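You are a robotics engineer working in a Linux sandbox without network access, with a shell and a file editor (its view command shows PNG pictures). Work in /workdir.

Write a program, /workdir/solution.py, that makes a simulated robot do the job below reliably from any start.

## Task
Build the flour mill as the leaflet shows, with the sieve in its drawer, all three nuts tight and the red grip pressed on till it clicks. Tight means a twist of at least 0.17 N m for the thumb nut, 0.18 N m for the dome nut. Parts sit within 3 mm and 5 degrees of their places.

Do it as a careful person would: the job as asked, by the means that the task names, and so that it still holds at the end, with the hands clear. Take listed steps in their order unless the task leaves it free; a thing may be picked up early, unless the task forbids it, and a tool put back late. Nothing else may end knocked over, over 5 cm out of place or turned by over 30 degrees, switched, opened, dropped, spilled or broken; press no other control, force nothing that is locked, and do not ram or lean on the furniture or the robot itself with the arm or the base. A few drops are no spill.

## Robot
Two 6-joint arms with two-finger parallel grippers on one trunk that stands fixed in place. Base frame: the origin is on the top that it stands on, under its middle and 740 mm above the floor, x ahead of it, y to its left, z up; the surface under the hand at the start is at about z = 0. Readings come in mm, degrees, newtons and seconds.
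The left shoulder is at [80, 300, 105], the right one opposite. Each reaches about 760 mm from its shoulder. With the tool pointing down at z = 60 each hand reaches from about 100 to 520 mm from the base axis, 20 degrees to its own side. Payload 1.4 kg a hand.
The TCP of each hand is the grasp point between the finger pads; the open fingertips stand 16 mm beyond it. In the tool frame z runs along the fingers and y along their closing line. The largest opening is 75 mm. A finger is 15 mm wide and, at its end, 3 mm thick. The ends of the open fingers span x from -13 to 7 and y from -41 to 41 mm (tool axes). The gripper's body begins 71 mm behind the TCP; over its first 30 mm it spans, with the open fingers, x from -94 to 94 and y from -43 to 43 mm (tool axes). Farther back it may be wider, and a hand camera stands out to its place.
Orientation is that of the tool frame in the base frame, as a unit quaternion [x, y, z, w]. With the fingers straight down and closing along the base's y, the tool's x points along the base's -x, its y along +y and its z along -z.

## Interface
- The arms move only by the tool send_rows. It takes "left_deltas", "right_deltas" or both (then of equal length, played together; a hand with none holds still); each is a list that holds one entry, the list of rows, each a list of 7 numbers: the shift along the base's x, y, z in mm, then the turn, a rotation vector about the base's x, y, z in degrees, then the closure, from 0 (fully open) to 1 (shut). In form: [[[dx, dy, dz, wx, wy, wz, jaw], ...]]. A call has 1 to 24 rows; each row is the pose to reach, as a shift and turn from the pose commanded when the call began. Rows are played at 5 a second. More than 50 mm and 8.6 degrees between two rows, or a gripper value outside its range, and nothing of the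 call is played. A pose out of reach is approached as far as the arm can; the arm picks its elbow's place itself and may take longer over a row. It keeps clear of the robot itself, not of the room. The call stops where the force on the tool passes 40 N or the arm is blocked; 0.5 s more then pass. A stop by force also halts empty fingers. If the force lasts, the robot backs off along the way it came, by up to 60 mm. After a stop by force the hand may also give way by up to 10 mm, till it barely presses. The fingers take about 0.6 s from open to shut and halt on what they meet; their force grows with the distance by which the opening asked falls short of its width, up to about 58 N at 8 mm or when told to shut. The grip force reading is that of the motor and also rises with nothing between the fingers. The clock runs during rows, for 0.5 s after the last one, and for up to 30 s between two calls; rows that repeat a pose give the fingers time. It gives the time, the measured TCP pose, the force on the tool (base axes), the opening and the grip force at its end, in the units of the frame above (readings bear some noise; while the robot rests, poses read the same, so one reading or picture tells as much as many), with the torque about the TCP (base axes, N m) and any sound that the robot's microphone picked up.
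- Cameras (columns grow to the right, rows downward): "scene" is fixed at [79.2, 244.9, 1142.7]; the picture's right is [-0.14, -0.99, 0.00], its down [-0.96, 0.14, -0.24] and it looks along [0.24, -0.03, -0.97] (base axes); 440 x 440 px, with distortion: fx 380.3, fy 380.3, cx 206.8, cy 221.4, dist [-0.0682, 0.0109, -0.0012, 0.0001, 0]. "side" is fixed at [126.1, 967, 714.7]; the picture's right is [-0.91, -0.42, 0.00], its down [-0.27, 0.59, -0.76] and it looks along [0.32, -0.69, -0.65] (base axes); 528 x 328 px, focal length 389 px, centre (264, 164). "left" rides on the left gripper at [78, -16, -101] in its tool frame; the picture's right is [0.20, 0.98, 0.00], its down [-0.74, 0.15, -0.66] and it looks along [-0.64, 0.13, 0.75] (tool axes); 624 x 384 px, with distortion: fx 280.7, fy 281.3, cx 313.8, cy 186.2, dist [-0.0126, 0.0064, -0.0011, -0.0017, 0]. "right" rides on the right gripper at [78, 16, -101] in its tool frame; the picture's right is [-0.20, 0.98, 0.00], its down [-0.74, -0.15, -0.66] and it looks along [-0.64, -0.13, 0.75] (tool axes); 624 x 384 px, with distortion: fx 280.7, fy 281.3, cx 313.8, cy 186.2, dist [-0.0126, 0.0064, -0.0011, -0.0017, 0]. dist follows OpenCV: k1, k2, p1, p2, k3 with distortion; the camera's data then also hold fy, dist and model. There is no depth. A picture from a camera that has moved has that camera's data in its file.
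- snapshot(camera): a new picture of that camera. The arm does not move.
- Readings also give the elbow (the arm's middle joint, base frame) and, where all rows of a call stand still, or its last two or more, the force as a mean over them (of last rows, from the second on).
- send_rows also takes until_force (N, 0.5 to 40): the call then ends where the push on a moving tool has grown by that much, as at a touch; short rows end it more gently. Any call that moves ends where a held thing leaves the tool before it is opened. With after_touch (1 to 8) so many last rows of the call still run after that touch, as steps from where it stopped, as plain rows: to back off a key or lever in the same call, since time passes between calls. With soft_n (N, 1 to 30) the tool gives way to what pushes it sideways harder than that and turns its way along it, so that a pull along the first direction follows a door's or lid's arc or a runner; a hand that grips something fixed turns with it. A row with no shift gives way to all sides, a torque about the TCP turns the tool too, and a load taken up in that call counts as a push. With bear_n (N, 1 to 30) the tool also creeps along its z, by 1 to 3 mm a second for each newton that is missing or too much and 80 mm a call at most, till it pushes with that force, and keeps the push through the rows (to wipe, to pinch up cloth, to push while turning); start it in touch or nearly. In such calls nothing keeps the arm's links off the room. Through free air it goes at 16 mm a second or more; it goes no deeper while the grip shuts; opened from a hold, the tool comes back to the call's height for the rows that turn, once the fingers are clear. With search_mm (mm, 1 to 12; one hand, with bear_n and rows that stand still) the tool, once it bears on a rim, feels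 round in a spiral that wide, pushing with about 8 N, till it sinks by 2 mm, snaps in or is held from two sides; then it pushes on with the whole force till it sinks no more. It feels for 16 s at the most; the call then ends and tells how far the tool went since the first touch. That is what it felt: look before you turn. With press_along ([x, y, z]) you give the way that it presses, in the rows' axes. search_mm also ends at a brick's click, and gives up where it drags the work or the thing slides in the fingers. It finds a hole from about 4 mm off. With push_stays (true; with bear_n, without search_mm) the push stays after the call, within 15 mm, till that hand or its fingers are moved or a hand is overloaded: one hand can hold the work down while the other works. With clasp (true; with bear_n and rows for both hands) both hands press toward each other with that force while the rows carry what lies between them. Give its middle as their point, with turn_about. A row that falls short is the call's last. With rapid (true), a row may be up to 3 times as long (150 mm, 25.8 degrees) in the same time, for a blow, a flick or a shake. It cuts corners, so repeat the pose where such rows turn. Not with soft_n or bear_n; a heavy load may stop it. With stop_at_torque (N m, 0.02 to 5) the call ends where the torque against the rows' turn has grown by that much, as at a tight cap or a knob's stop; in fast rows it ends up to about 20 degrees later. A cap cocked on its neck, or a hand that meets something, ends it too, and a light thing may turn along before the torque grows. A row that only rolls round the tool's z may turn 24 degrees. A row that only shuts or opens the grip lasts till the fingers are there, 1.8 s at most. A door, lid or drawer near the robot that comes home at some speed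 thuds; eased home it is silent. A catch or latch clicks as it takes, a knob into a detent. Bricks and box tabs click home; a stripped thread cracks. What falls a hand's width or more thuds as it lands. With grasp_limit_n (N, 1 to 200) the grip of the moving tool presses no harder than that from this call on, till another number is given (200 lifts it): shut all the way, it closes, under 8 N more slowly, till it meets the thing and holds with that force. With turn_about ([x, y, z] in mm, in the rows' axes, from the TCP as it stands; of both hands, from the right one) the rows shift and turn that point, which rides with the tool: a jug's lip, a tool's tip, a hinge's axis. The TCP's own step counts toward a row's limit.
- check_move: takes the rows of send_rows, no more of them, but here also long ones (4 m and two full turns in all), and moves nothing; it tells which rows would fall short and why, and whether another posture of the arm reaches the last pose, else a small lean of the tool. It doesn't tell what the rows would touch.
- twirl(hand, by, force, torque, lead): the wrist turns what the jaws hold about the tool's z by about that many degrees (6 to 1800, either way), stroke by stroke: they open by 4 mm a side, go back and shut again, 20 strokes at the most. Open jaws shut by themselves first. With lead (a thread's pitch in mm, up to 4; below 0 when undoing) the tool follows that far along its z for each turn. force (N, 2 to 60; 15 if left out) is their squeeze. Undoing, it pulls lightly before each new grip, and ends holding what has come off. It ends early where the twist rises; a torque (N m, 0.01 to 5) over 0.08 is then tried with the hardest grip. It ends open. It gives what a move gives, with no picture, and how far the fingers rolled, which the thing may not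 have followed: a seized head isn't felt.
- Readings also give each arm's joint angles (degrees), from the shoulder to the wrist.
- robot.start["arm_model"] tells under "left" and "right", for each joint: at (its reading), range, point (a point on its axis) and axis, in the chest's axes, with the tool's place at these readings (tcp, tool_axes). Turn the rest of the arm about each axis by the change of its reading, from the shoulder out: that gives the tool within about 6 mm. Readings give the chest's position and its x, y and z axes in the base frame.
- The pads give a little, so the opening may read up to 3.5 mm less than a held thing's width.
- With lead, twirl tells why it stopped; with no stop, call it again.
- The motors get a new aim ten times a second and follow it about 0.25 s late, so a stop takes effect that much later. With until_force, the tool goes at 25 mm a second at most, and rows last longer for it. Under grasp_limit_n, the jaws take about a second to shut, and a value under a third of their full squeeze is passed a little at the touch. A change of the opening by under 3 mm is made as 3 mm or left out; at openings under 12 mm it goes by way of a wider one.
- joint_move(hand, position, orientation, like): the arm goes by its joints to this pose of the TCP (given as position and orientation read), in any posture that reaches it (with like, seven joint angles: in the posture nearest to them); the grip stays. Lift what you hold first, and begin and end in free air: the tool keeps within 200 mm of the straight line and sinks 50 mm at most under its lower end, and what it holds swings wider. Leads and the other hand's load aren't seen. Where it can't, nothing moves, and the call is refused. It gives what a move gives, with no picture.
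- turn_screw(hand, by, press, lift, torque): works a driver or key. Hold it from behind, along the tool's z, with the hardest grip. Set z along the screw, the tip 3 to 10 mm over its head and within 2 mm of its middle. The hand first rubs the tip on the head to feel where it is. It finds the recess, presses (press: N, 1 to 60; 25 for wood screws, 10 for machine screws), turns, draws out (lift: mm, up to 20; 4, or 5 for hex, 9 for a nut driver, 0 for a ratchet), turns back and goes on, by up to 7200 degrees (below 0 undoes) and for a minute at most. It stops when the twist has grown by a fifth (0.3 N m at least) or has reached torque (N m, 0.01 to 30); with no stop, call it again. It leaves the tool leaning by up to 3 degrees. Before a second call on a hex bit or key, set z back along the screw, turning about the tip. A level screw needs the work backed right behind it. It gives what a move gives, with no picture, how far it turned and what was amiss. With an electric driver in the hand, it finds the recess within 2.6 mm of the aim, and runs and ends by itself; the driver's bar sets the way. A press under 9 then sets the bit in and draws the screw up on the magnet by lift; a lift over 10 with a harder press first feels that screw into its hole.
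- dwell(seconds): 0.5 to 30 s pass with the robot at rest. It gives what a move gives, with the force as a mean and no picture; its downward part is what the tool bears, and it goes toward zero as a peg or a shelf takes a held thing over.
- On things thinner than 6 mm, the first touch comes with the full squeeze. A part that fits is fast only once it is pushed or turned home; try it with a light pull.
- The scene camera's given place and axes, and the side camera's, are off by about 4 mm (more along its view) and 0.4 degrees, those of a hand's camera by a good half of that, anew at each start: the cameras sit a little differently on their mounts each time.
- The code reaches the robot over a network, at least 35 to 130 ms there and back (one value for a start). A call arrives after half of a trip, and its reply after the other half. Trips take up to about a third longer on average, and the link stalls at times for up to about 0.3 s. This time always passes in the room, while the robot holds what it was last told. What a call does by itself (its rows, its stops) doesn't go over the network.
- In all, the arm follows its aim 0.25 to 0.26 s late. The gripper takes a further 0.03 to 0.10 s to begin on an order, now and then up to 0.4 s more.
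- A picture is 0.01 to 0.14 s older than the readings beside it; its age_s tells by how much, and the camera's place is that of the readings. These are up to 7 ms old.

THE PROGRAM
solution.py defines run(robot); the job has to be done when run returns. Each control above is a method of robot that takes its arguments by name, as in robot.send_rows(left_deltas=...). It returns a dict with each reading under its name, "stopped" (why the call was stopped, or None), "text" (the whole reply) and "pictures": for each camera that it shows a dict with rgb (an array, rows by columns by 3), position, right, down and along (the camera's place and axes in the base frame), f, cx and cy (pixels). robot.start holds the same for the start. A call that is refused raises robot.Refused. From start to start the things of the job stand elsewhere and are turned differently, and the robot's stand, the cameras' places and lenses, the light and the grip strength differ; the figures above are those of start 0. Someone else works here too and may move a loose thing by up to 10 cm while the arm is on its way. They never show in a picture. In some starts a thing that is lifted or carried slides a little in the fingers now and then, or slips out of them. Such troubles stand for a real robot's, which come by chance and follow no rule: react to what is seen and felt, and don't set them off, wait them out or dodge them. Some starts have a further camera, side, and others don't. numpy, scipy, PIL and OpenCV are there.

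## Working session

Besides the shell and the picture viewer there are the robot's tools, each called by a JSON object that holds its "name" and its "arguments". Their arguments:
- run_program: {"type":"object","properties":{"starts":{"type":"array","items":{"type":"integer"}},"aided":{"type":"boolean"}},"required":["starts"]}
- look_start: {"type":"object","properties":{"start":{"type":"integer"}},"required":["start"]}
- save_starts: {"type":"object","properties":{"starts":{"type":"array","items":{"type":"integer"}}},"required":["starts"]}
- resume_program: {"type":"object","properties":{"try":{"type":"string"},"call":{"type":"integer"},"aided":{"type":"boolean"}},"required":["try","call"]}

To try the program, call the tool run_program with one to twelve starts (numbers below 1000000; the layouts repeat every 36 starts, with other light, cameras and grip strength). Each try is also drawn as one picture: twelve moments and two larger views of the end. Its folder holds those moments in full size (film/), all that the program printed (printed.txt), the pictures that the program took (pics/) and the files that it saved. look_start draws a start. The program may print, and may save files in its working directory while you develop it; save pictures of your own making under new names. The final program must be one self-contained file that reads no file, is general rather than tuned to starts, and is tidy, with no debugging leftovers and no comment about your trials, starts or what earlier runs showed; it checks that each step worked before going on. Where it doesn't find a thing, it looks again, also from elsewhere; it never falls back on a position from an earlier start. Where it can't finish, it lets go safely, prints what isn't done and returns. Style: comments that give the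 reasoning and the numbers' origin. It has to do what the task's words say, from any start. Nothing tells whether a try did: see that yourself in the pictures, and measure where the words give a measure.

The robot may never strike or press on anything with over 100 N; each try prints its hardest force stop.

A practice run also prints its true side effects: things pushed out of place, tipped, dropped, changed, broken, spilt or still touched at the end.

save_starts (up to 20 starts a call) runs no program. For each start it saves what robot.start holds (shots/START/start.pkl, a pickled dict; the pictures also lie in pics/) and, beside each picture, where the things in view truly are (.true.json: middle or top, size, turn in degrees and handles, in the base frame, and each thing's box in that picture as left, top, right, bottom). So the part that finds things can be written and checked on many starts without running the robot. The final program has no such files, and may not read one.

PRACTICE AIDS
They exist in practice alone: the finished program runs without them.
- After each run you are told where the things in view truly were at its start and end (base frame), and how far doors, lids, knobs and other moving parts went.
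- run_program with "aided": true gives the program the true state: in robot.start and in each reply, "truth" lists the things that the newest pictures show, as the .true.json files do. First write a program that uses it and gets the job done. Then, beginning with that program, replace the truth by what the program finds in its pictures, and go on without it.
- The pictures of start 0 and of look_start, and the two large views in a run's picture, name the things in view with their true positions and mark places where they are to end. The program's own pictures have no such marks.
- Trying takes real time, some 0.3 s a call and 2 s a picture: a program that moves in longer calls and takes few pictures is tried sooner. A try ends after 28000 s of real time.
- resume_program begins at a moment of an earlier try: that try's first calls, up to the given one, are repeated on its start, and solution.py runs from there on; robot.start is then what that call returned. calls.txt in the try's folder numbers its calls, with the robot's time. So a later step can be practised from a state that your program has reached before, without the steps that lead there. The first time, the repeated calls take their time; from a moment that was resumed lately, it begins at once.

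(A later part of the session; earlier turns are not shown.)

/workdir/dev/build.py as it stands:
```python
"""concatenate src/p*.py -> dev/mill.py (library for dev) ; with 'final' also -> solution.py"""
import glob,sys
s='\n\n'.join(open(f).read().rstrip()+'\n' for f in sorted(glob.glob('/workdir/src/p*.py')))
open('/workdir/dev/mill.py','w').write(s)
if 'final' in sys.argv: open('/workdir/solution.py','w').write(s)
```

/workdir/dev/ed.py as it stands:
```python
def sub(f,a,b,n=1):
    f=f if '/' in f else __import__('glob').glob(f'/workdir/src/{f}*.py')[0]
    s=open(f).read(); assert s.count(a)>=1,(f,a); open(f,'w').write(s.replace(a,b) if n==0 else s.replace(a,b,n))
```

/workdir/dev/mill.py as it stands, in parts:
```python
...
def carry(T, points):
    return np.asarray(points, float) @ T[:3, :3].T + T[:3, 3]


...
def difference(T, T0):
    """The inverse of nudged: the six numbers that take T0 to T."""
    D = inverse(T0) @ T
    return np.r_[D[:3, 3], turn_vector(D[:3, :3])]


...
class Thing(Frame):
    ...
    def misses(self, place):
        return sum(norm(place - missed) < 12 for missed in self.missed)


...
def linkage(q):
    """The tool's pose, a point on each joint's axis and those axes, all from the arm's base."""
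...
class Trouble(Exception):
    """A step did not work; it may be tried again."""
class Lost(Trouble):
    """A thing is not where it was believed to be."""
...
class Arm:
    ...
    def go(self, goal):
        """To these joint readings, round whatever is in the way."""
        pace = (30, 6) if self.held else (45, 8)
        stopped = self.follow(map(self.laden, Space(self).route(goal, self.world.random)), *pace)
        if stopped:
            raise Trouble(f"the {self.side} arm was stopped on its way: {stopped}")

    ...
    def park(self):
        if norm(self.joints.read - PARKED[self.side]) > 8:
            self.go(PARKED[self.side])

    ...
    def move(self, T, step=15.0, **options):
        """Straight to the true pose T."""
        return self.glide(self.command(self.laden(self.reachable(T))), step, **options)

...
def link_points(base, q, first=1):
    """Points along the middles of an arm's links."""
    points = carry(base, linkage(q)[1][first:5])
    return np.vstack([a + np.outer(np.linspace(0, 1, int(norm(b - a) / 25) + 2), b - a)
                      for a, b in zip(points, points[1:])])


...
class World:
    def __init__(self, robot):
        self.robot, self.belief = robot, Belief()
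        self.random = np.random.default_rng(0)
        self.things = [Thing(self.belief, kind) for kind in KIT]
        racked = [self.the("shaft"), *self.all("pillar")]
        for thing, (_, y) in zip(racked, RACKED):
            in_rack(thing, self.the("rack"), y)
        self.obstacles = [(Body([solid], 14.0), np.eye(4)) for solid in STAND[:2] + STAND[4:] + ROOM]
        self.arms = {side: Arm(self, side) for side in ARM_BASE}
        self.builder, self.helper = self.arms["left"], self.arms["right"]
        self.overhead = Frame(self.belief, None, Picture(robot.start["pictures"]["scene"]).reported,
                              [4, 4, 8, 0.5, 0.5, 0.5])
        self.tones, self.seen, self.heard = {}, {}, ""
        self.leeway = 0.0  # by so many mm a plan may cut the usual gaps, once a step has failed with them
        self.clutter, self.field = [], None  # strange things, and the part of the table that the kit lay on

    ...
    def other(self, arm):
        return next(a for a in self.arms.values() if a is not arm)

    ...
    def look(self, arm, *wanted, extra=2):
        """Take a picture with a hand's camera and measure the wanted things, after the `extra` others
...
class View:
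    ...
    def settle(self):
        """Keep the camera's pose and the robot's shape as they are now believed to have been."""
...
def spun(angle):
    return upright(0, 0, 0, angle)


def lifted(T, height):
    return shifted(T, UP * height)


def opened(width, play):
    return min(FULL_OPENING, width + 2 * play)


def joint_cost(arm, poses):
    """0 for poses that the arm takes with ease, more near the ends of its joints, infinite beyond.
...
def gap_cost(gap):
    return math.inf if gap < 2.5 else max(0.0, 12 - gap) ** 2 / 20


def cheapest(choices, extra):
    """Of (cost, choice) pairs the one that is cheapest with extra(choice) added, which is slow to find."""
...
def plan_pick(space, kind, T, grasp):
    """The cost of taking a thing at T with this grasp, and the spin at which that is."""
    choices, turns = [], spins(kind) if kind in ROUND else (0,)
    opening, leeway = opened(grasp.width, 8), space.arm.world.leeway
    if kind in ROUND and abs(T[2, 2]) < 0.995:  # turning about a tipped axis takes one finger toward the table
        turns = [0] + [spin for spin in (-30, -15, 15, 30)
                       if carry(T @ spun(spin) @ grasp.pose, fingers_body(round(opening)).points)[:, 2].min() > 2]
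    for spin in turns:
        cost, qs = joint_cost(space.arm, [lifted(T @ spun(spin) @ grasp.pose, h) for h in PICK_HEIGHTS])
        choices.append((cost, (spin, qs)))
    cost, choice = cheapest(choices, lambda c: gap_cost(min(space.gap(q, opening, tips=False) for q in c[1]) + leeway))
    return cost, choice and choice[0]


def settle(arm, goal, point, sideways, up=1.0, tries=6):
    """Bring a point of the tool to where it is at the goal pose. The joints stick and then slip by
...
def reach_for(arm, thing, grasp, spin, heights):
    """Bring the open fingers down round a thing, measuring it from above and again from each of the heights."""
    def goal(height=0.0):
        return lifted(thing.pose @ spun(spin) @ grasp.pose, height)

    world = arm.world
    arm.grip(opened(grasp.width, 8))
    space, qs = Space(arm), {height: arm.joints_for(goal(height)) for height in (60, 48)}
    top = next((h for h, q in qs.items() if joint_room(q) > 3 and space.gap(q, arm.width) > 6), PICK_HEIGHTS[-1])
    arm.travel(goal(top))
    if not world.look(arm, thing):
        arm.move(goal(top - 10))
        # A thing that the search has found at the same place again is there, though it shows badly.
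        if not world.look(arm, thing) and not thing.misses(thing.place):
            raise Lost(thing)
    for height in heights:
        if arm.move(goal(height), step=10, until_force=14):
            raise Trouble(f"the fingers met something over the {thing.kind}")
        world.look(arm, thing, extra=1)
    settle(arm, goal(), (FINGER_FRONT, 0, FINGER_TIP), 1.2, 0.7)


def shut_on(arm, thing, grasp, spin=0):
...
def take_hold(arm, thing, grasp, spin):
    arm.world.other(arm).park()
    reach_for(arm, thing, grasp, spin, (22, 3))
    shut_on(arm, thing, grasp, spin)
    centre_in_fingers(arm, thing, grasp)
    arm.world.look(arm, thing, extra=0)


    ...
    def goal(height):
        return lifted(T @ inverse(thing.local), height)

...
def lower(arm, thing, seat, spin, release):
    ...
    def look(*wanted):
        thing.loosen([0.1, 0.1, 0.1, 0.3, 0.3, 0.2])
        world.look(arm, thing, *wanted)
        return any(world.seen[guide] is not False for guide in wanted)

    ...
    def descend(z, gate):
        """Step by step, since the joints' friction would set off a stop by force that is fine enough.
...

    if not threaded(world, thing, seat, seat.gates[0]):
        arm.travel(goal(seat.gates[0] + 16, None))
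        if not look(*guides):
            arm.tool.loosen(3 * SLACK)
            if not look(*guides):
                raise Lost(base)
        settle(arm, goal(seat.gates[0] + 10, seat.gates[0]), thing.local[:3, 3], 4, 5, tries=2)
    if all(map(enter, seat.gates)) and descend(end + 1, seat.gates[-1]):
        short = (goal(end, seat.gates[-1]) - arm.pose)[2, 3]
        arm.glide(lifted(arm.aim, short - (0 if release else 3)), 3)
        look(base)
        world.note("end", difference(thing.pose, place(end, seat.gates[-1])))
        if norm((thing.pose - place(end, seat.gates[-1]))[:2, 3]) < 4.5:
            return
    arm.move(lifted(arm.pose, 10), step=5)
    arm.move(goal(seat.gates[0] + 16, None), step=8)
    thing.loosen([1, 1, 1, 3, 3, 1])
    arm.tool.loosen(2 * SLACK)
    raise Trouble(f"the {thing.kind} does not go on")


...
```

```bash
cd /workdir; export PYTHONPATH=$PYTHONPATH:/workdir/tmp:/workdir/dev:/workdir/src OMP_NUM_THREADS=1
cp -r src old/src_1545
python - <<'E'
from ed import sub
sub('p55','''    """Points along the middles of an arm's links."""
    points = carry(base, linkage(q)[1][first:5])
''','''    """Points along the middles of an arm's links. The last link bends out round the wrist's yaw motor."""
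    _, points, axes = linkage(q)
    points = carry(base, [*points[first:4], points[4] + 55 * axes[4], points[4]])
''')
sub('p60','''        self.clutter, self.field''','''        self.shunned = []  # poses of the tool at which taking a thing has failed
        self.clutter, self.field''')
sub('p70','''        cost, qs = joint_cost(space.arm, [lifted(T @ spun(spin) @ grasp.pose, h) for h in PICK_HEIGHTS])
        choices.append((cost, (spin, qs)))
''','''        tool = T @ spun(spin) @ grasp.pose
        cost, qs = joint_cost(space.arm, [lifted(tool, h) for h in PICK_HEIGHTS])
        choices.append((cost + 6 * sum(norm(difference(tool, bad)) < 25 for bad in world.shunned), (spin, qs)))
''')
sub('p70','''    opening, leeway = opened(grasp.width, 8), space.arm.world.leeway
''','''    opening, world = opened(grasp.width, 8), space.arm.world
''')
sub('p70','''    cost, choice = cheapest(choices, lambda c: gap_cost(min(space.gap(q, opening, tips=False) for q in c[1]) + leeway))
''','''    cost, choice = cheapest(choices, lambda c: gap_cost(min(space.gap(q, opening, tips=False) for q in c[1])
                                                        + world.leeway))
''')
sub('p70','''    for height in heights:
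        if arm.move(goal(height), step=10, until_force=14):
            raise Trouble(f"the fingers met something over the {thing.kind}")
        world.look(arm, thing, extra=1)
    settle(''','''    missed = 0
    for height in heights:
        if arm.move(goal(height), step=10, until_force=14):
            raise Trouble(f"the fingers met something over the {thing.kind}")
        world.look(arm, thing, extra=1)
        missed += world.seen[thing] is False
    if missed > 1 and not thing.parent and not thing.misses(thing.place):
        raise Lost(thing)
    settle(''')
sub('p70','''    arm.world.other(arm).park()
    reach_for(arm, thing, grasp, spin, (22, 3))
    shut_on(arm, thing, grasp, spin)
''','''    arm.world.other(arm).park()
    arm.world.shunned.append(thing.pose @ spun(spin) @ grasp.pose)
    reach_for(arm, thing, grasp, spin, (22, 3))
    shut_on(arm, thing, grasp, spin)
    arm.world.shunned.pop()
''')
sub('p80','''    if all(map(enter, seat.gates)) and descend(end + 1, seat.gates[-1]):
        short =''','''    entered = all(map(enter, seat.gates))
    if entered and descend(end + 1, seat.gates[-1]):
        short =''')
sub('p80','''            return
    arm.move(lifted(arm.pose, 10), step=5)
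''','''            return
    elif entered and seat.drop and world.leeway:  # it binds in the fingers again; let go, it slides down by itself
        return
    arm.move(lifted(arm.pose, 10), step=5)
''')
E
grep -n "reach_for\|take_hold" src/*.py
for r in 047_start2 047_start6 047_start1 047_start8; do echo $r; grep -E "until_force:14" -A1 runs/$r/log.txt | grep -E "^[0-9]+ [LR] " | awk '{n++; if ($0 ~ /BAD/) b++} END{print n,b}'; grep -E "until_force:14" -A1 runs/$r/log.txt | grep BAD | cut -c1-170; done
```

```text
src/p70_handle.py:146:def reach_for(arm, thing, grasp, spin, heights):
src/p70_handle.py:182:def take_hold(arm, thing, grasp, spin):
src/p70_handle.py:185:    reach_for(arm, thing, grasp, spin, (22, 3))
src/p70_handle.py:194:    take_hold(arm, thing, grasp, spin)
src/p80_fit.py:208:            take_hold(arm, thing, grasp, spin)
src/p87_crank.py:64:    reach_for(helper, crank, grasp, 0, (20, 8))
src/p90_site.py:133:    reach_for(arm, case, grasp, 0, (25, 10))
047_start2
 
047_start6
 
047_start1
 
047_start8
 
```

```bash
cd /workdir; cat src/p82_drawer.py src/p85_screw.py
```

```text
# ----------------------------------------------------------------------------
# The drawer. It is carried in as far as the fingers fit under the case's top
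# plate, and then pushed home by its knob.
# ----------------------------------------------------------------------------

DRAWER_OUT, DRAWER_LET_GO = 135.0, 34.0  # how far it stands out: clear of the case's foot, and at the end
DRAWER_FOOT, DRAWER_LIFT = 12.0, 1.2  # it has 4 mm of room above it, and may as well touch below
LEDGE, MOUTH = 121.5, 112.0  # here its back is over the case's foot but short of its top, and at its walls


def in_lane(out, above=DRAWER_LIFT):
    return pose((0, -out, DRAWER_FOOT + above))


def behind_knob(grasp, out):
    """The pose, in the case's frame, of shut fingers that touch the knob of a drawer that is so far out."""
    return in_lane(out, 0) @ shifted(grasp.pose, (0, -27.5, -16))


def lane_poses(grasp):
    """The tool's poses, in the case's frame, all through putting the drawer in."""
    return ([in_lane(DRAWER_OUT, above) @ grasp.pose for above in (25, DRAWER_LIFT)]
            + [in_lane(out) @ grasp.pose for out in (85, DRAWER_LET_GO)]
            + [in_lane(DRAWER_LET_GO, 35) @ grasp.pose, behind_knob(grasp, DRAWER_LET_GO + 10), behind_knob(grasp, 0)])


def plan_lane(space, case, grasp):
    cost, qs = joint_cost(space.arm, [case @ T for T in lane_poses(grasp)])
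    if cost == math.inf:
        return cost
    return cost + gap_cost(min(space.gap(q, opening) for q, opening in zip(qs, (13, 13, 13, 21, 21, 0, 0))))


def slide_in(arm):
    """Carry the held drawer into the case."""
    world = arm.world
    case, drawer = world.the("case"), world.the("drawer")

    def goal(out, above=DRAWER_LIFT):
        return case.pose @ in_lane(out, above) @ inverse(drawer.local)

    def out():
        return -carry(inverse(case.pose), drawer.place)[1]

    def look():
        drawer.loosen([0.2, 0.2, 0.2, 0.4, 0.4, 0.4])
        case.loosen(lying("case", 0.3, 0.2))
        world.look(arm, drawer, case)
        if world.seen[case] is False and not world.look(arm, case):
            raise Lost(case)
        world.note("drawer", difference(drawer.pose, case.pose @ in_lane(0)))

    arm.travel(goal(DRAWER_OUT, 25))
    look()
    for attempt in range(4):
        back = carry(drawer.local, (0, 50, 0))
        settle(arm, goal(LEDGE + 4, 9), back, 2.5, 2.5)
        look()
        settle(arm, goal(LEDGE, 6), back, 1.2, 2)
        settle(arm, goal(LEDGE, 0.5), back, 0.8, 1)
        world.note("ledge", difference(drawer.pose, case.pose @ in_lane(0, 0)))
        arm.glide(shifted(arm.aim, case.pose[:3, 1] * (out() - MOUTH + 12)), 2)
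        if out() > MOUTH - 5:
            feel_in(arm, back, case.pose[:3, 1], 1 + attempt / 3)
        if out() < MOUTH - 5:
            break
        arm.move(goal(DRAWER_OUT, 9), step=6)
    else:
        raise Trouble("the drawer does not go into the case")
    for stop in (80, 55, DRAWER_LET_GO):
        arm.push(goal(stop), step=5, until_force=8)
        look()
    if out() > DRAWER_LET_GO + 20:
        raise Trouble("the drawer sticks")
    arm.glide(lifted(arm.aim, -5), 2)
    stands = out()
    arm.release(4)
    drawer.put(case, in_lane(stands, 0), [0.8, 2, 0.3, 0.3, 0.3, 0.8])
    arm.withdraw(35)


def push_home(world):
    arm, case, drawer = world.builder, world.the("case"), world.the("drawer")
    space = Space(arm, [drawer], alone=True)
    grasp = cheapest([(g.cost, g) for g in grasps("drawer")], lambda g: plan_lane(space, case.pose, g))[1]
    if grasp is None:
        raise Trouble("no room to push the drawer")
    world.helper.park()
    arm.grip(0)
    for force in (3.5, 4.5, 6):  # the case itself slides at about 8 N
        arm.travel(case.pose @ behind_knob(grasp, 10 - drawer.local[1, 3]))
        arm.move(case.pose @ behind_knob(grasp, 0), step=4)
        arm.glide(arm.pressing(arm.aim, UP * 8, case.pose[:3, 1] * force), 4)
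        arm.move(case.pose @ behind_knob(grasp, 10), step=8)
        arm.withdraw(20)
        drawer.put(case, in_lane(0, 0), [0.8, 3, 0.3, 0.3, 0.3, 0.5])
        case.loosen(lying("case", 1, 0.5))
        seen = world.look(arm, drawer, case)
        world.note("home", seen, difference(drawer.local, in_lane(0, 0)))
        if seen and drawer.local[1, 3] > -1.5:
            return
    raise Trouble("the drawer does not shut")


def fit_drawer(world):
    case, drawer = world.the("case"), world.the("drawer")
    if drawer.parent is not case:
        if not world.holder(drawer):
            make_site(world)
        slide_in(fetch(world, drawer, lambda space, g: plan_lane(space, case.pose, g)))
    push_home(world)
# ----------------------------------------------------------------------------
# Nuts. The hand can't point straight down at the top of the mill, so the whole
# arm swings the leaning fingers about the thread, stroke by stroke.
# ----------------------------------------------------------------------------

NUT_HOLD = 3.5  # the fingertips stay this far over the nut's foot, clear of what it is screwed down on
NUT_PLAY = 6.0  # on the way back each finger stands off by this much
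SNUG, TIGHT = 0.11, 0.24  # N m: the first firm rise, and a third over the twist that is asked for
FINGER_TIGHT = 36  # degrees from snug to where the fingers slip on the nut, at about 0.35 N m


def plan_stroke(space, kind, T):
    """The grasp and the first and last spin of the longest clockwise stroke round a nut at T."""
    best = (None, 0, 0)
    opening = opened(HOLDS[kind][0].width, NUT_PLAY)
    facing = round(space.arm.radial(T[:3, 3]) - yaw_of(T))
    for lean in (30, 35, 25, 40, 45):
        grasp, first = leaning((0, 0, NUT_HOLD), 0, lean), None
        for spin in range(facing + 80, facing - 85, -5):
            qs = [space.arm.joints_for(lifted(T @ spun(spin) @ grasp, h)) for h in (-8, 3, 12)]
            if min(map(joint_room, qs)) < 5 or space.gap(qs[1], opening, enough=8) < 4:
                first = None
                continue
            first = spin if first is None else first
            if first - spin > best[1] - best[2]:
                best = (grasp, first, spin)
    return best


class Spanner:
    """One arm's strokes on one nut."""

    def __init__(self, arm, nut):
        self.arm, self.nut = arm, nut
        self.grasp, self.first, self.last = plan_stroke(Space(arm, [nut]), nut.kind, nut.pose)
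        if self.first - self.last < 40:
            raise Trouble(f"no room to turn the {nut.kind}")
        self.width = HOLDS[nut.kind][0].width
        self.open = opened(self.width, NUT_PLAY)

    def goal(self, spin, height=0.0):
        return lifted(self.nut.pose @ spun(spin) @ self.grasp, height)

    def spin(self):
        return self.first + wrap(yaw_of(inverse(self.nut.pose) @ self.arm.pose @ inverse(self.grasp)) - self.first)

    def arc(self, start, end, height=0.0):
        """Rows of up to 20 degrees; the last is repeated, as rapid rows cut corners."""
        spins = np.linspace(start, end, int(abs(end - start) / 20.01) + 2)[1:]
        return [self.arm.aim_for(self.goal(spin, height)) for spin in (*spins, end)]

    def approach(self):
        self.arm.grip(self.open)
        over = [self.goal(self.first, height) for height in (25, 18)]
        self.arm.travel(next((T for T in over if joint_room(self.arm.joints_for(T)) > 2), self.goal(self.first, 12)))
        self.arm.world.look(self.arm, self.nut, self.nut.parent)
        self.arm.move(self.goal(self.first), step=8)

    def line_up(self):
        self.arm.world.look(self.arm, self.nut)
        settle(self.arm, self.goal(self.first), (FINGER_FRONT, 0, FINGER_TIP), 2.2, 1.6, tries=2)

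    def spin_down(self, press):
        """A quick stroke and back, for a nut that runs freely."""
        forth, back = [self.arm.aim] + self.arc(self.first, self.last, -press), self.arc(self.last, self.first)
        back.insert(0, forth[-1])
        if self.arm.send(forth + back, [0] * len(forth) + [self.open] * len(back), rapid=True):
            self.swing_back()

    def swing_back(self):
        self.arm.grip(self.open)
        start = self.spin()
        if norm(difference(self.goal(start), self.arm.pose)[:3]) > 10:
            self.arm.move(self.goal(start), step=6)
        self.arm.send(self.arc(start, self.first), rapid=True)

    def twist(self, by, torque=None):
        """Grip and turn till the torque is met; tells the turn made and whether it was."""
        arm, start = self.arm, self.spin()
        if abs(arm.grip(0) - self.width + 1) > 3:
            raise Trouble(f"the fingers missed the {self.nut.kind}")
        if torque:
            stopped = arm.send(self.arc(start, start - by), rapid=True, stop_at_torque=torque)
        else:
            turns = np.linspace(0, by, int(abs(by) / 5) + 2)
            stopped = arm.send([arm.aim_for(self.goal(start - turn)) for turn in turns])
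        arm.world.note("torque", np.round(arm.torque, 2).tolist())
        turn = start - self.spin()
        self.swing_back()
        return turn, "torque" in (stopped or "")


def screw_down(arm, nut, seat, attend=None):
    """Run a nut that sits on its thread down to its seat and tighten it. Before each stroke, attend
    is told how many millimetres are left."""
    spanner = Spanner(arm, nut)
    stroke = spanner.first - spanner.last
    arm.world.note("stroke", round(180 - lean_of(spanner.grasp)), spanner.first, spanner.last)

    def sink(turn):
        nut.turns += turn / 360
        nut.local = lifted(nut.local, -turn / 360 * seat.pitch)
        nut.loosen([0, 0, 0.25, 0, 0, 0])

    spanner.approach()
    for n in range(int(16 * 360 / stroke)):
        if n % 3 == 0 or n % 2 == 0 and nut.local[2, 3] - seat.z < 2.2:
            spanner.line_up()
        left = nut.local[2, 3] - seat.z
        arm.world.note("left", round(left, 2))
        if attend:
            attend(left)
        # Pictures give the height to 2 mm, and counting the turns to one; near the seat, go by feel.
        if left > 2.2 and nut.turns < seat.thread / seat.pitch - 1.4:
            spanner.spin_down(6 if n < 3 else 0)  # some 3 N of push, till the thread has caught
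            sink(stroke)
            continue
        turn, snug = spanner.twist(stroke, SNUG)
        arm.world.note("twist", round(turn), snug)
        sink(turn)
        for _ in range(3 if snug else 0):
            spanner.twist(FINGER_TIGHT)
            turn, tight = spanner.twist(20, TIGHT)
            arm.world.note("check", round(turn), tight)
            if tight and turn < 14:
                return spanner
    raise Trouble(f"the {nut.kind} does not get tight")


def tighten_thumb_nut(world, nut, seat):
    world.helper.park()
    screw_down(world.builder, nut, seat)
    world.builder.withdraw(30)
```

```bash
cd /workdir; cat src/p87_crank.py src/p90_site.py
```

```text
# ----------------------------------------------------------------------------
# The crank. The shaft turns along with the dome nut, so the other hand holds
# the crank's pin meanwhile.
# ----------------------------------------------------------------------------


def pin_poses(T, grasp):
    """The hand's poses at the pin of a crank that is level at T or droops from there, and over it."""
    return [lifted(T @ tip @ grasp.pose, height) for tip in (np.eye(4), DROOP) for height in (0, 38)]


def steadying(world, T):
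    """(cost, grasp) choices for the helping hand on the pin of a crank at T, judged by the joints and
    by how far the hand stays beyond the shaft, as seen from the building arm."""
    away = heading(world.builder.radial(T[:3, 3]))
    for lean, yaw in itertools.product(range(35, 80, 10), range(0, 360, 15)):
        point = np.array([CRANK_PIN_X, 0, 12.5]) + heading(yaw) * lean / 12  # a flat hand takes it deeper
        grasp = Grasp(leaning(point, yaw, lean), 8.0, 0)
        palm = (carry(T @ grasp.pose, (0, 0, -110)) - T[:3, 3])[:2]
        if abs(wrap(yaw + yaw_of(T) - world.helper.radial(T[:3, 3]))) < 70 and norm(palm) > 85:
            cost = joint_cost(world.helper, pin_poses(T, grasp))[0]
            yield cost + max(0, 80 - palm @ away[:2]) / 20 + lean / 40, grasp


def best_steadying(world, T):
    """The cheapest of those grasps that leaves the building arm room to swing round the dome nut."""
    builder, helper, without = world.builder, world.helper, [world.the("crank"), world.the("dome nut")]
    space = Space(helper, without, alone=True)
    nut = T[:3, 3] + UP * (DOME_SEAT.z - CRANK_SEAT.z + NUT_HOLD + 4)
    swing = [builder.joints_for(leaning(nut, builder.radial(nut) + spin, 40)) for spin in (-50, -25, 0, 25, 50)]

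    def extra(grasp):
        qs = [helper.joints_for(at) for at in pin_poses(T, grasp)]
        cost = gap_cost(min(space.gap(q, 24) for q in qs))
        if cost < math.inf:
            beside = Space(builder, without, other_at=qs[0])
            cost += (math.inf, math.inf, math.inf, 6, 2, 0)[sum(joint_room(q) > 3 and beside.gap(q, 37) > 9 for q in swing)]
        return cost

    return cheapest(sorted(steadying(world, T), key=lambda choice: choice[0])[:30], extra)


def fit_crank(world):
    """It goes on where the helping hand can get at it, and clear of the rods, which it would droop on."""
    case = world.the("case")
    turns = [(best_steadying(world, case.pose @ seated(CRANK_SEAT, spin))[0], spin)
             for spin in range(0, 360, 10) if abs(wrap(spin, 180)) > 35]
    turns = sorted(turn for turn in turns if turn[0] < math.inf)[:10]
    world.note("crank turns", np.array(turns).T)
    if not turns:
        raise Trouble("the other hand would not get at the crank")
    fit_part(world, world.the("crank"), CRANK_SEAT, turns)


def tighten_dome_nut(world):
    builder, helper = world.builder, world.helper
    case, crank, nut = world.the("case"), world.the("crank"), world.the("dome nut")
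    builder.park()
    level = seated(CRANK_SEAT, yaw_of(crank.local))
    cost, grasp = best_steadying(world, case.pose @ level)
    if grasp is None:
        raise Trouble("the other hand can't get at the crank")
    world.note("steady", cost, round(180 - lean_of(grasp.pose)), round(yaw_of(crank.pose @ grasp.pose)))
    reach_for(helper, crank, grasp, 0, (20, 8))
    if not 4 < helper.grip(0) < 11:
        raise Trouble("the fingers missed the crank's pin")
    # Tipped, the crank bites on the shaft and keeps that from turning.
    helper.glide(lifted(helper.aim, -6), 3)
    hold, raised = inverse(crank.pose) @ helper.pose, []

    def attend(left):
        """The nut would jam on the tipped crank's high side, so for the last turns the crank is held
        level, and pushed toward the shaft instead."""
        if left < 4 and not raised:
            raised.append(seated(CRANK_SEAT, yaw_of(crank.local)))
            T = case.pose @ raised[0]
            helper.move(T @ hold, step=3)
            settle(helper, T @ hold, UP * FINGER_TIP, 3, 1.5, tries=2)
            helper.glide(shifted(helper.aim, -4 * T[:3, 0]), 3)
            crank.put(case, raised[0], [1, 1, 0.5, 2, 2, 2])

    screw_down(builder, nut, DOME_SEAT, attend)
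    helper.release(6)
    helper.withdraw(35)
    crank.loosen([0.5, 0.5, 0.5, 3, 3, 4])
    seen = world.look(helper, crank)
    world.note("crank", seen, round(lean_of(crank.local), 1), crank.local[:3, 3], nut.local[:3, 3])
    builder.withdraw(30)
    helper.park()
    if lean_of(crank.local) > 4:
        raise Trouble("the crank is not clamped level")


def point_crank(world):
    """The leaflet shows the crank along the bridge, to the right. The tight nut turns it there."""
    arm, case, crank = world.builder, world.the("case"), world.the("crank")
    if abs(yaw_of(crank.local)) < 2.5:
        return
    spanner = Spanner(arm, world.the("dome nut"))
    spanner.approach()
    for _ in range(10):
        crank.put(case, seated(CRANK_SEAT, yaw_of(crank.local)), [0.8, 0.8, 0.5, 1, 1, 8])
        world.look(arm, crank, case)
        off = wrap(yaw_of(crank.local) - 160) + 160  # only a small overshoot is turned back
        world.note("crank at", round(off, 1), world.seen[crank])
        if abs(off) < 2.5:
            arm.withdraw(30)
            return
        spanner.line_up()
        turn, _ = spanner.twist(min(off, spanner.first - spanner.last))
        crank.local = spun(-turn) @ crank.local
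    raise Trouble("the crank does not turn")


def fit_grip(world):
    crank, grip = world.the("crank"), world.the("grip")
    arm, spin = bring(world, grip, GRIP_SEAT)
    aim, point = arm.aim_for(crank.pose @ seated(GRIP_SEAT, spin) @ inverse(grip.local)), grip.local[:3, 3]
    world.heard, clicked = "", False
    for force in (12, 18, 24, 30, 35):  # push fits take 6 to 30 N
        if arm.held and not clicked:
            arm.glide(arm.pressing(aim, point, -UP * force), 6)
            clicked = "snap" in world.heard or "click" in world.heard
    world.note("heard", world.heard)
    arm.glide(aim, 8)
    let_go(arm, grip, GRIP_SEAT._replace(thread=0), spin)
    if not clicked and grip.local[2, 3] > GRIP_SEAT.z + 0.8:
        raise Trouble("the grip has not clicked")
# ----------------------------------------------------------------------------
# The building site. The case is slid to where the arms reach all of the work,
# and loose parts are taken out of its way and out of the drawer's lane.
# ----------------------------------------------------------------------------

LANE = Body([box(-64, 64, -235, -75, 0, 60, "lane")], 12.0)
MILL = Body(SHAPES["case"][:2] + [box(-68, 68, -44, 44, DECK, ROD_TOP, "mill"), box(-62, 62, -90, 62, 0, 62, "mill"),
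                                  tube(14, 0, ROD_TOP, 212, "mill")], 10.0)
# The case's turn against the building arm's line of sight. The bridge can be put on only with the rods
# within 55 degrees of that line, and the hand with the ring passes a rod only beyond 30 degrees.
FACINGS = {218: 0, 322: 0, 142: 1.5, 38: 2.5}


def on_the_way(T, goal, shift, turn):
    """The case's pose with these shares of the shift and of the turn to the goal done."""
    return upright(*(T + shift * (goal - T))[:2, 3], 0, yaw_of(T) + turn * wrap(yaw_of(goal) - yaw_of(T)))


def sweep(T, goal):
    """Poses that cover the case's way; its turn lags, as the fingers slip."""
    steps = int(max(norm((goal - T)[:2, 3]) / 25, abs(wrap(yaw_of(goal) - yaw_of(T))) / 12)) + 1
    return [on_the_way(T, goal, min(1.0, k / steps * lead), k / steps)
            for k in range(1, steps + 1) for lead in (1.0, 1.6)]


def site_cost(world, T):
    """What the arms' reach says of building the mill at T."""
    far, across = (norm((T - arm.origin)[:2, 3]) for arm in (world.builder, world.helper))
    facing = yaw_of(T) - world.builder.radial(T[:3, 3])
    off, cost = min((abs(wrap(facing - best)), cost) for best, cost in FACINGS.items())
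    if not (290 < far < 450 and across < 770 and T[0, 3] > 270 and 30 < abs(wrap(facing, 180)) < 57):
        return math.inf
    return cost + max(0, off - 8) ** 2 / 25 + (max(0, 315 - far, far - 415, (across - 680) / 2) / 15) ** 2


def plan_site(world):
    """The best pose for the case, and the loose things that are in the way there."""
    case, drawer = world.the("case"), world.the("drawer")
    start = case.pose
    loose = world.loose()
    fixed = [(body_of(t.kind), t.pose) for t in world.all("leaflet") + world.all("rack") if t.known]
    bodies = [(body_of(t.kind), t.pose) for t in loose] + fixed + world.obstacles + world.clutter
    outlines = [np.unique(p[p[:, 2] < 80, :2].round(), axis=0) for p in (carry(T, b.points) for b, T in bodies)]
    owner = np.repeat(np.minimum(np.arange(len(bodies)), len(loose)), [len(points) for points in outlines])
    points = np.vstack(outlines)
    near = norm(points - start[:2, 3], axis=1) < 440
    points, owner = points[near], owner[near]

    def gaps(T, middle, half):
        """Of each outline point from a rectangle in the frame T."""
        return (np.abs((points - T[:2, 3]) @ T[:2, :2] - middle) - half).max(1)

    least = np.minimum(8, gaps(start, 0, 75) - 2)
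    goals = [(0, start)]
    for dx, dy in itertools.product(range(-160, 161, 16), repeat=2):
        x, y = start[:2, 3] + (dx, dy)
        radial = world.builder.radial(np.array([x, y, 0]))
        for yaw in [yaw_of(start)] + [radial + facing + off for facing in FACINGS for off in (0, 7, -7)]:
            goals.append((4 + math.hypot(dx, dy) / 40 + abs(wrap(yaw - yaw_of(start))) / 40, upright(x, y, 0, yaw)))
    blockers = {}

    def extra(n):
        T = goals[n][1]
        in_lane = owner[gaps(T, (0, -152), (62, 77)) < (8 if n else 4)]
        if len(loose) in in_lane:
            return math.inf
        swept = [owner[gaps(on, 0, 75) < least] for on in sweep(start, T)] if n else []
        blocking = set(np.concatenate([in_lane[in_lane != loose.index(drawer)], *swept]))
        if len(loose) in blocking:
            return math.inf
        blockers[n] = [loose[k] for k in sorted(blocking)]
        return sum(3 + body_of(thing.kind).reach / 30 for thing in blockers[n])

    def lane_cost(n):
        space = Space(world.builder, [case, drawer, *blockers[n]], [(body_of("case"), goals[n][1])], alone=True)
        return cheapest([(g.cost, g) for g in grasps("drawer")], lambda g: plan_lane(space, goals[n][1], g))[0]

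    choices = [(cost + site_cost(world, T), n) for n, (cost, T) in enumerate(goals)]
    choices = sorted((cost + extra(n), n) for cost, n in choices if cost < math.inf)
    cost, n = cheapest(choices[:60], lane_cost)
    if n is None:
        raise Trouble("no place to build the mill")
    world.note("site", round(cost, 1), start[:2, 3], round(yaw_of(start)), "to", goals[n][1][:2, 3], round(yaw_of(goals[n][1])), [t.kind for t in blockers[n]])
    return goals[n][1] if n else None, blockers[n]


def drag_case(arm, goal, sense):
    """The case weighs more than a hand may lift, so the hand only takes half of the weight, which
    halves the friction. It is turned in that sense till the fingers have slipped too far round."""
    world, case, level = arm.world, arm.held, arm.aim[2, 3]
    arm.glide(lifted(arm.aim, 26), 10)  # the arm gives about 0.45 N for each mm
    for _ in range(10):
        miss, turn = (goal - case.pose)[:3, 3] * (1, 1, 0), wrap(yaw_of(goal) - yaw_of(case.pose))
        slip = sense * wrap(yaw_of(inverse(case.pose) @ arm.pose), 180)
        world.note("case", miss, round(turn), round(slip))
        n, centre = int(max(norm(miss) / 8, abs(turn) / 3)) + 1, carry(arm.read, case.local[:3, 3])
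        aims = [shifted(turned(arm.aim, UP * turn * k / n, centre), miss * k / n) for k in range(1, min(n, 11) + 1)]
        aims = list(itertools.takewhile(lambda T: joint_room(solve_joints(inverse(arm.origin) @ T)) > 2, aims))
        if norm(miss) < 8 and abs(turn) < 3 or slip > 30 or not aims:
            break
        arm.send(aims + aims[-1:])
        case.loosen([1.5, 1.5, 1.5, 2, 2, 2 + min(abs(turn), 33) / 4])
        world.look(arm, case)
    arm.glide(pose((*arm.read[:2, 3], level), arm.read[:3, :3]), 10)


def shift_case(world, goal):
    """Slide the case toward the goal pose, as far as one grasp allows."""
    case = world.the("case")
    sense = np.sign(wrap(yaw_of(goal) - yaw_of(case.pose)))

    def reach(space, grasp):
        """The share of the way that the hand can go; it has to turn a third more than the case."""
        for share in np.linspace(0, 1.3, 14):
            T = on_the_way(case.pose, goal, min(share, 1), share) @ grasp.pose
            cost, qs = joint_cost(space.arm, [T, lifted(T, 30)])
            if cost == math.inf or space.gap(qs[0], FULL_OPENING) < 4:
                return share - 0.1
        return 1.3

    def way(arm):
        space = Space(arm, [case], alone=True)
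        shares = [(reach(space, g), g) for g in grasps("case")]
        # The slip should bring the rod toward the middle between the fingers.
        choices = [(14 - 10 * share + sense * wrap(yaw_of(g.pose), 180) / 24, g) for share, g in shares if share > 0]
        cost, _, choice = best_pick(space, "case", case.pose, choices)
        return cost + 2 * (arm is not world.builder), arm, choice and choice[1]

    _, arm, grasp = min(map(way, world.arms.values()), key=lambda choice: choice[0])
    if grasp is None:
        raise Trouble("neither hand gets at the case")
    world.other(arm).park()
    reach_for(arm, case, grasp, 0, (25, 10))
    shut_on(arm, case, grasp)
    with contextlib.suppress(Lost):  # if the fingers slip off, the case just stays where it has got to
        drag_case(arm, goal, sense)
    arm.release(FULL_OPENING)
    case.known = True
    lay(case, case.pose, 4, 5)
    seen = world.look(arm, case)
    arm.withdraw(60)
    if not world.look(arm, case) and not seen:
        raise Lost(case)


def hemmed_in(world, site):
    """The parts that can be taken up now, but not once the mill stands there."""
    def takeable(thing, mill):
        for any_lean, arm in itertools.product((False, True), world.arms.values()):
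            space = Space(arm, [world.the("case"), *world.loose()], [mill], alone=True)
            if any(plan_pick(space, thing.kind, thing.pose, grasp)[0] < 6
                   for grasp in sorted(grasps(thing.kind, any_lean), key=lambda g: g.cost)):
                return True
        return False

    return [thing for thing in world.loose() if thing.kind != "drawer" and norm(thing.place - site[:3, 3]) < 260
            and not fallen(thing) and not takeable(thing, (MILL, site)) and takeable(thing, (body_of("case"), world.the("case").pose))]


def make_site(world):
    case, moved = world.the("case"), set()
    for _ in range(16):
        goal, blockers = plan_site(world)
        site = case.pose if goal is None else goal
        blockers = blockers or [thing for thing in hemmed_in(world, site) if thing not in moved]
        if blockers:
            thing, way = blockers[0], [] if goal is None else [(body_of("case"), T) for T in sweep(case.pose, goal)]
            wanted = easy_grasps(thing)
            if thing.kind == "drawer":
                space = Space(world.builder, [case, *blockers], alone=True)
                wanted = [grasp for grasp in grasps("drawer") if plan_lane(space, site, grasp) < 4]
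            relay(world, thing, wanted, way + [(LANE, site)] * (thing.kind != "drawer"))
            moved.add(thing)
        elif goal is not None:
            shift_case(world, goal)
        else:
            return
    raise Trouble("the case does not get to its place")
```

```bash
cd /workdir; export PYTHONPATH=$PYTHONPATH:/workdir/tmp:/workdir/dev:/workdir/src OMP_NUM_THREADS=1
python dev/build.py; cat > solution.py <<'E'
import sys; sys.path.insert(0,'/workdir/dev')
import go
def run(robot): go.run(robot)
E
cat dev/all36.sh; (timeout 280 python dev/fake.py 19 | tail -3) & (timeout 280 python dev/fake.py 21 | tail -3); wait
```

```text
#!/bin/bash
# all layouts offline, in the background -> tmp/all_*.txt
cd /workdir; export PYTHONPATH=$PYTHONPATH:/workdir/tmp:/workdir/dev:/workdir/src OMP_NUM_THREADS=1
mkdir -p tmp/snap; cp dev/mill.py dev/fake.py tmp/snap/; sed -i "s#sys.path.insert(0,'/workdir/dev')#sys.path.insert(0,'/workdir/tmp/snap')#" tmp/snap/fake.py
timeout 3000 python tmp/snap/fake.py ${1:-32 8 28 1 0 2 4 5 6 7 9 10 11 12 13 14} > tmp/all_a.txt 2>&1 &
timeout 3000 python tmp/snap/fake.py ${2:-16 17 18 19 21 22 23 24 25 26 27 29 30 31 33 35} > tmp/all_b.txt 2>&1 &
wait
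19 OK cpu 64 sim 950 calls 545 pics 203 relays ['hopper/r'] sites ['4.7:[395. 153.]-177>[395. 153.]-173'] 2 hard [('hopper', inf, 'l')] ['the drawer 12'] 
21 OK cpu 66 sim 1004 calls 561 pics 206 relays ['drawer/l'] sites ['8.6:[390.  25.]-93>[406.  41.]-172'] 2 hard [('drawer', inf, 'l'), ('hopper', 3.1, 'r'), ('thumb nut', 2.9, 'r')] ['the drawer 23'] 
```

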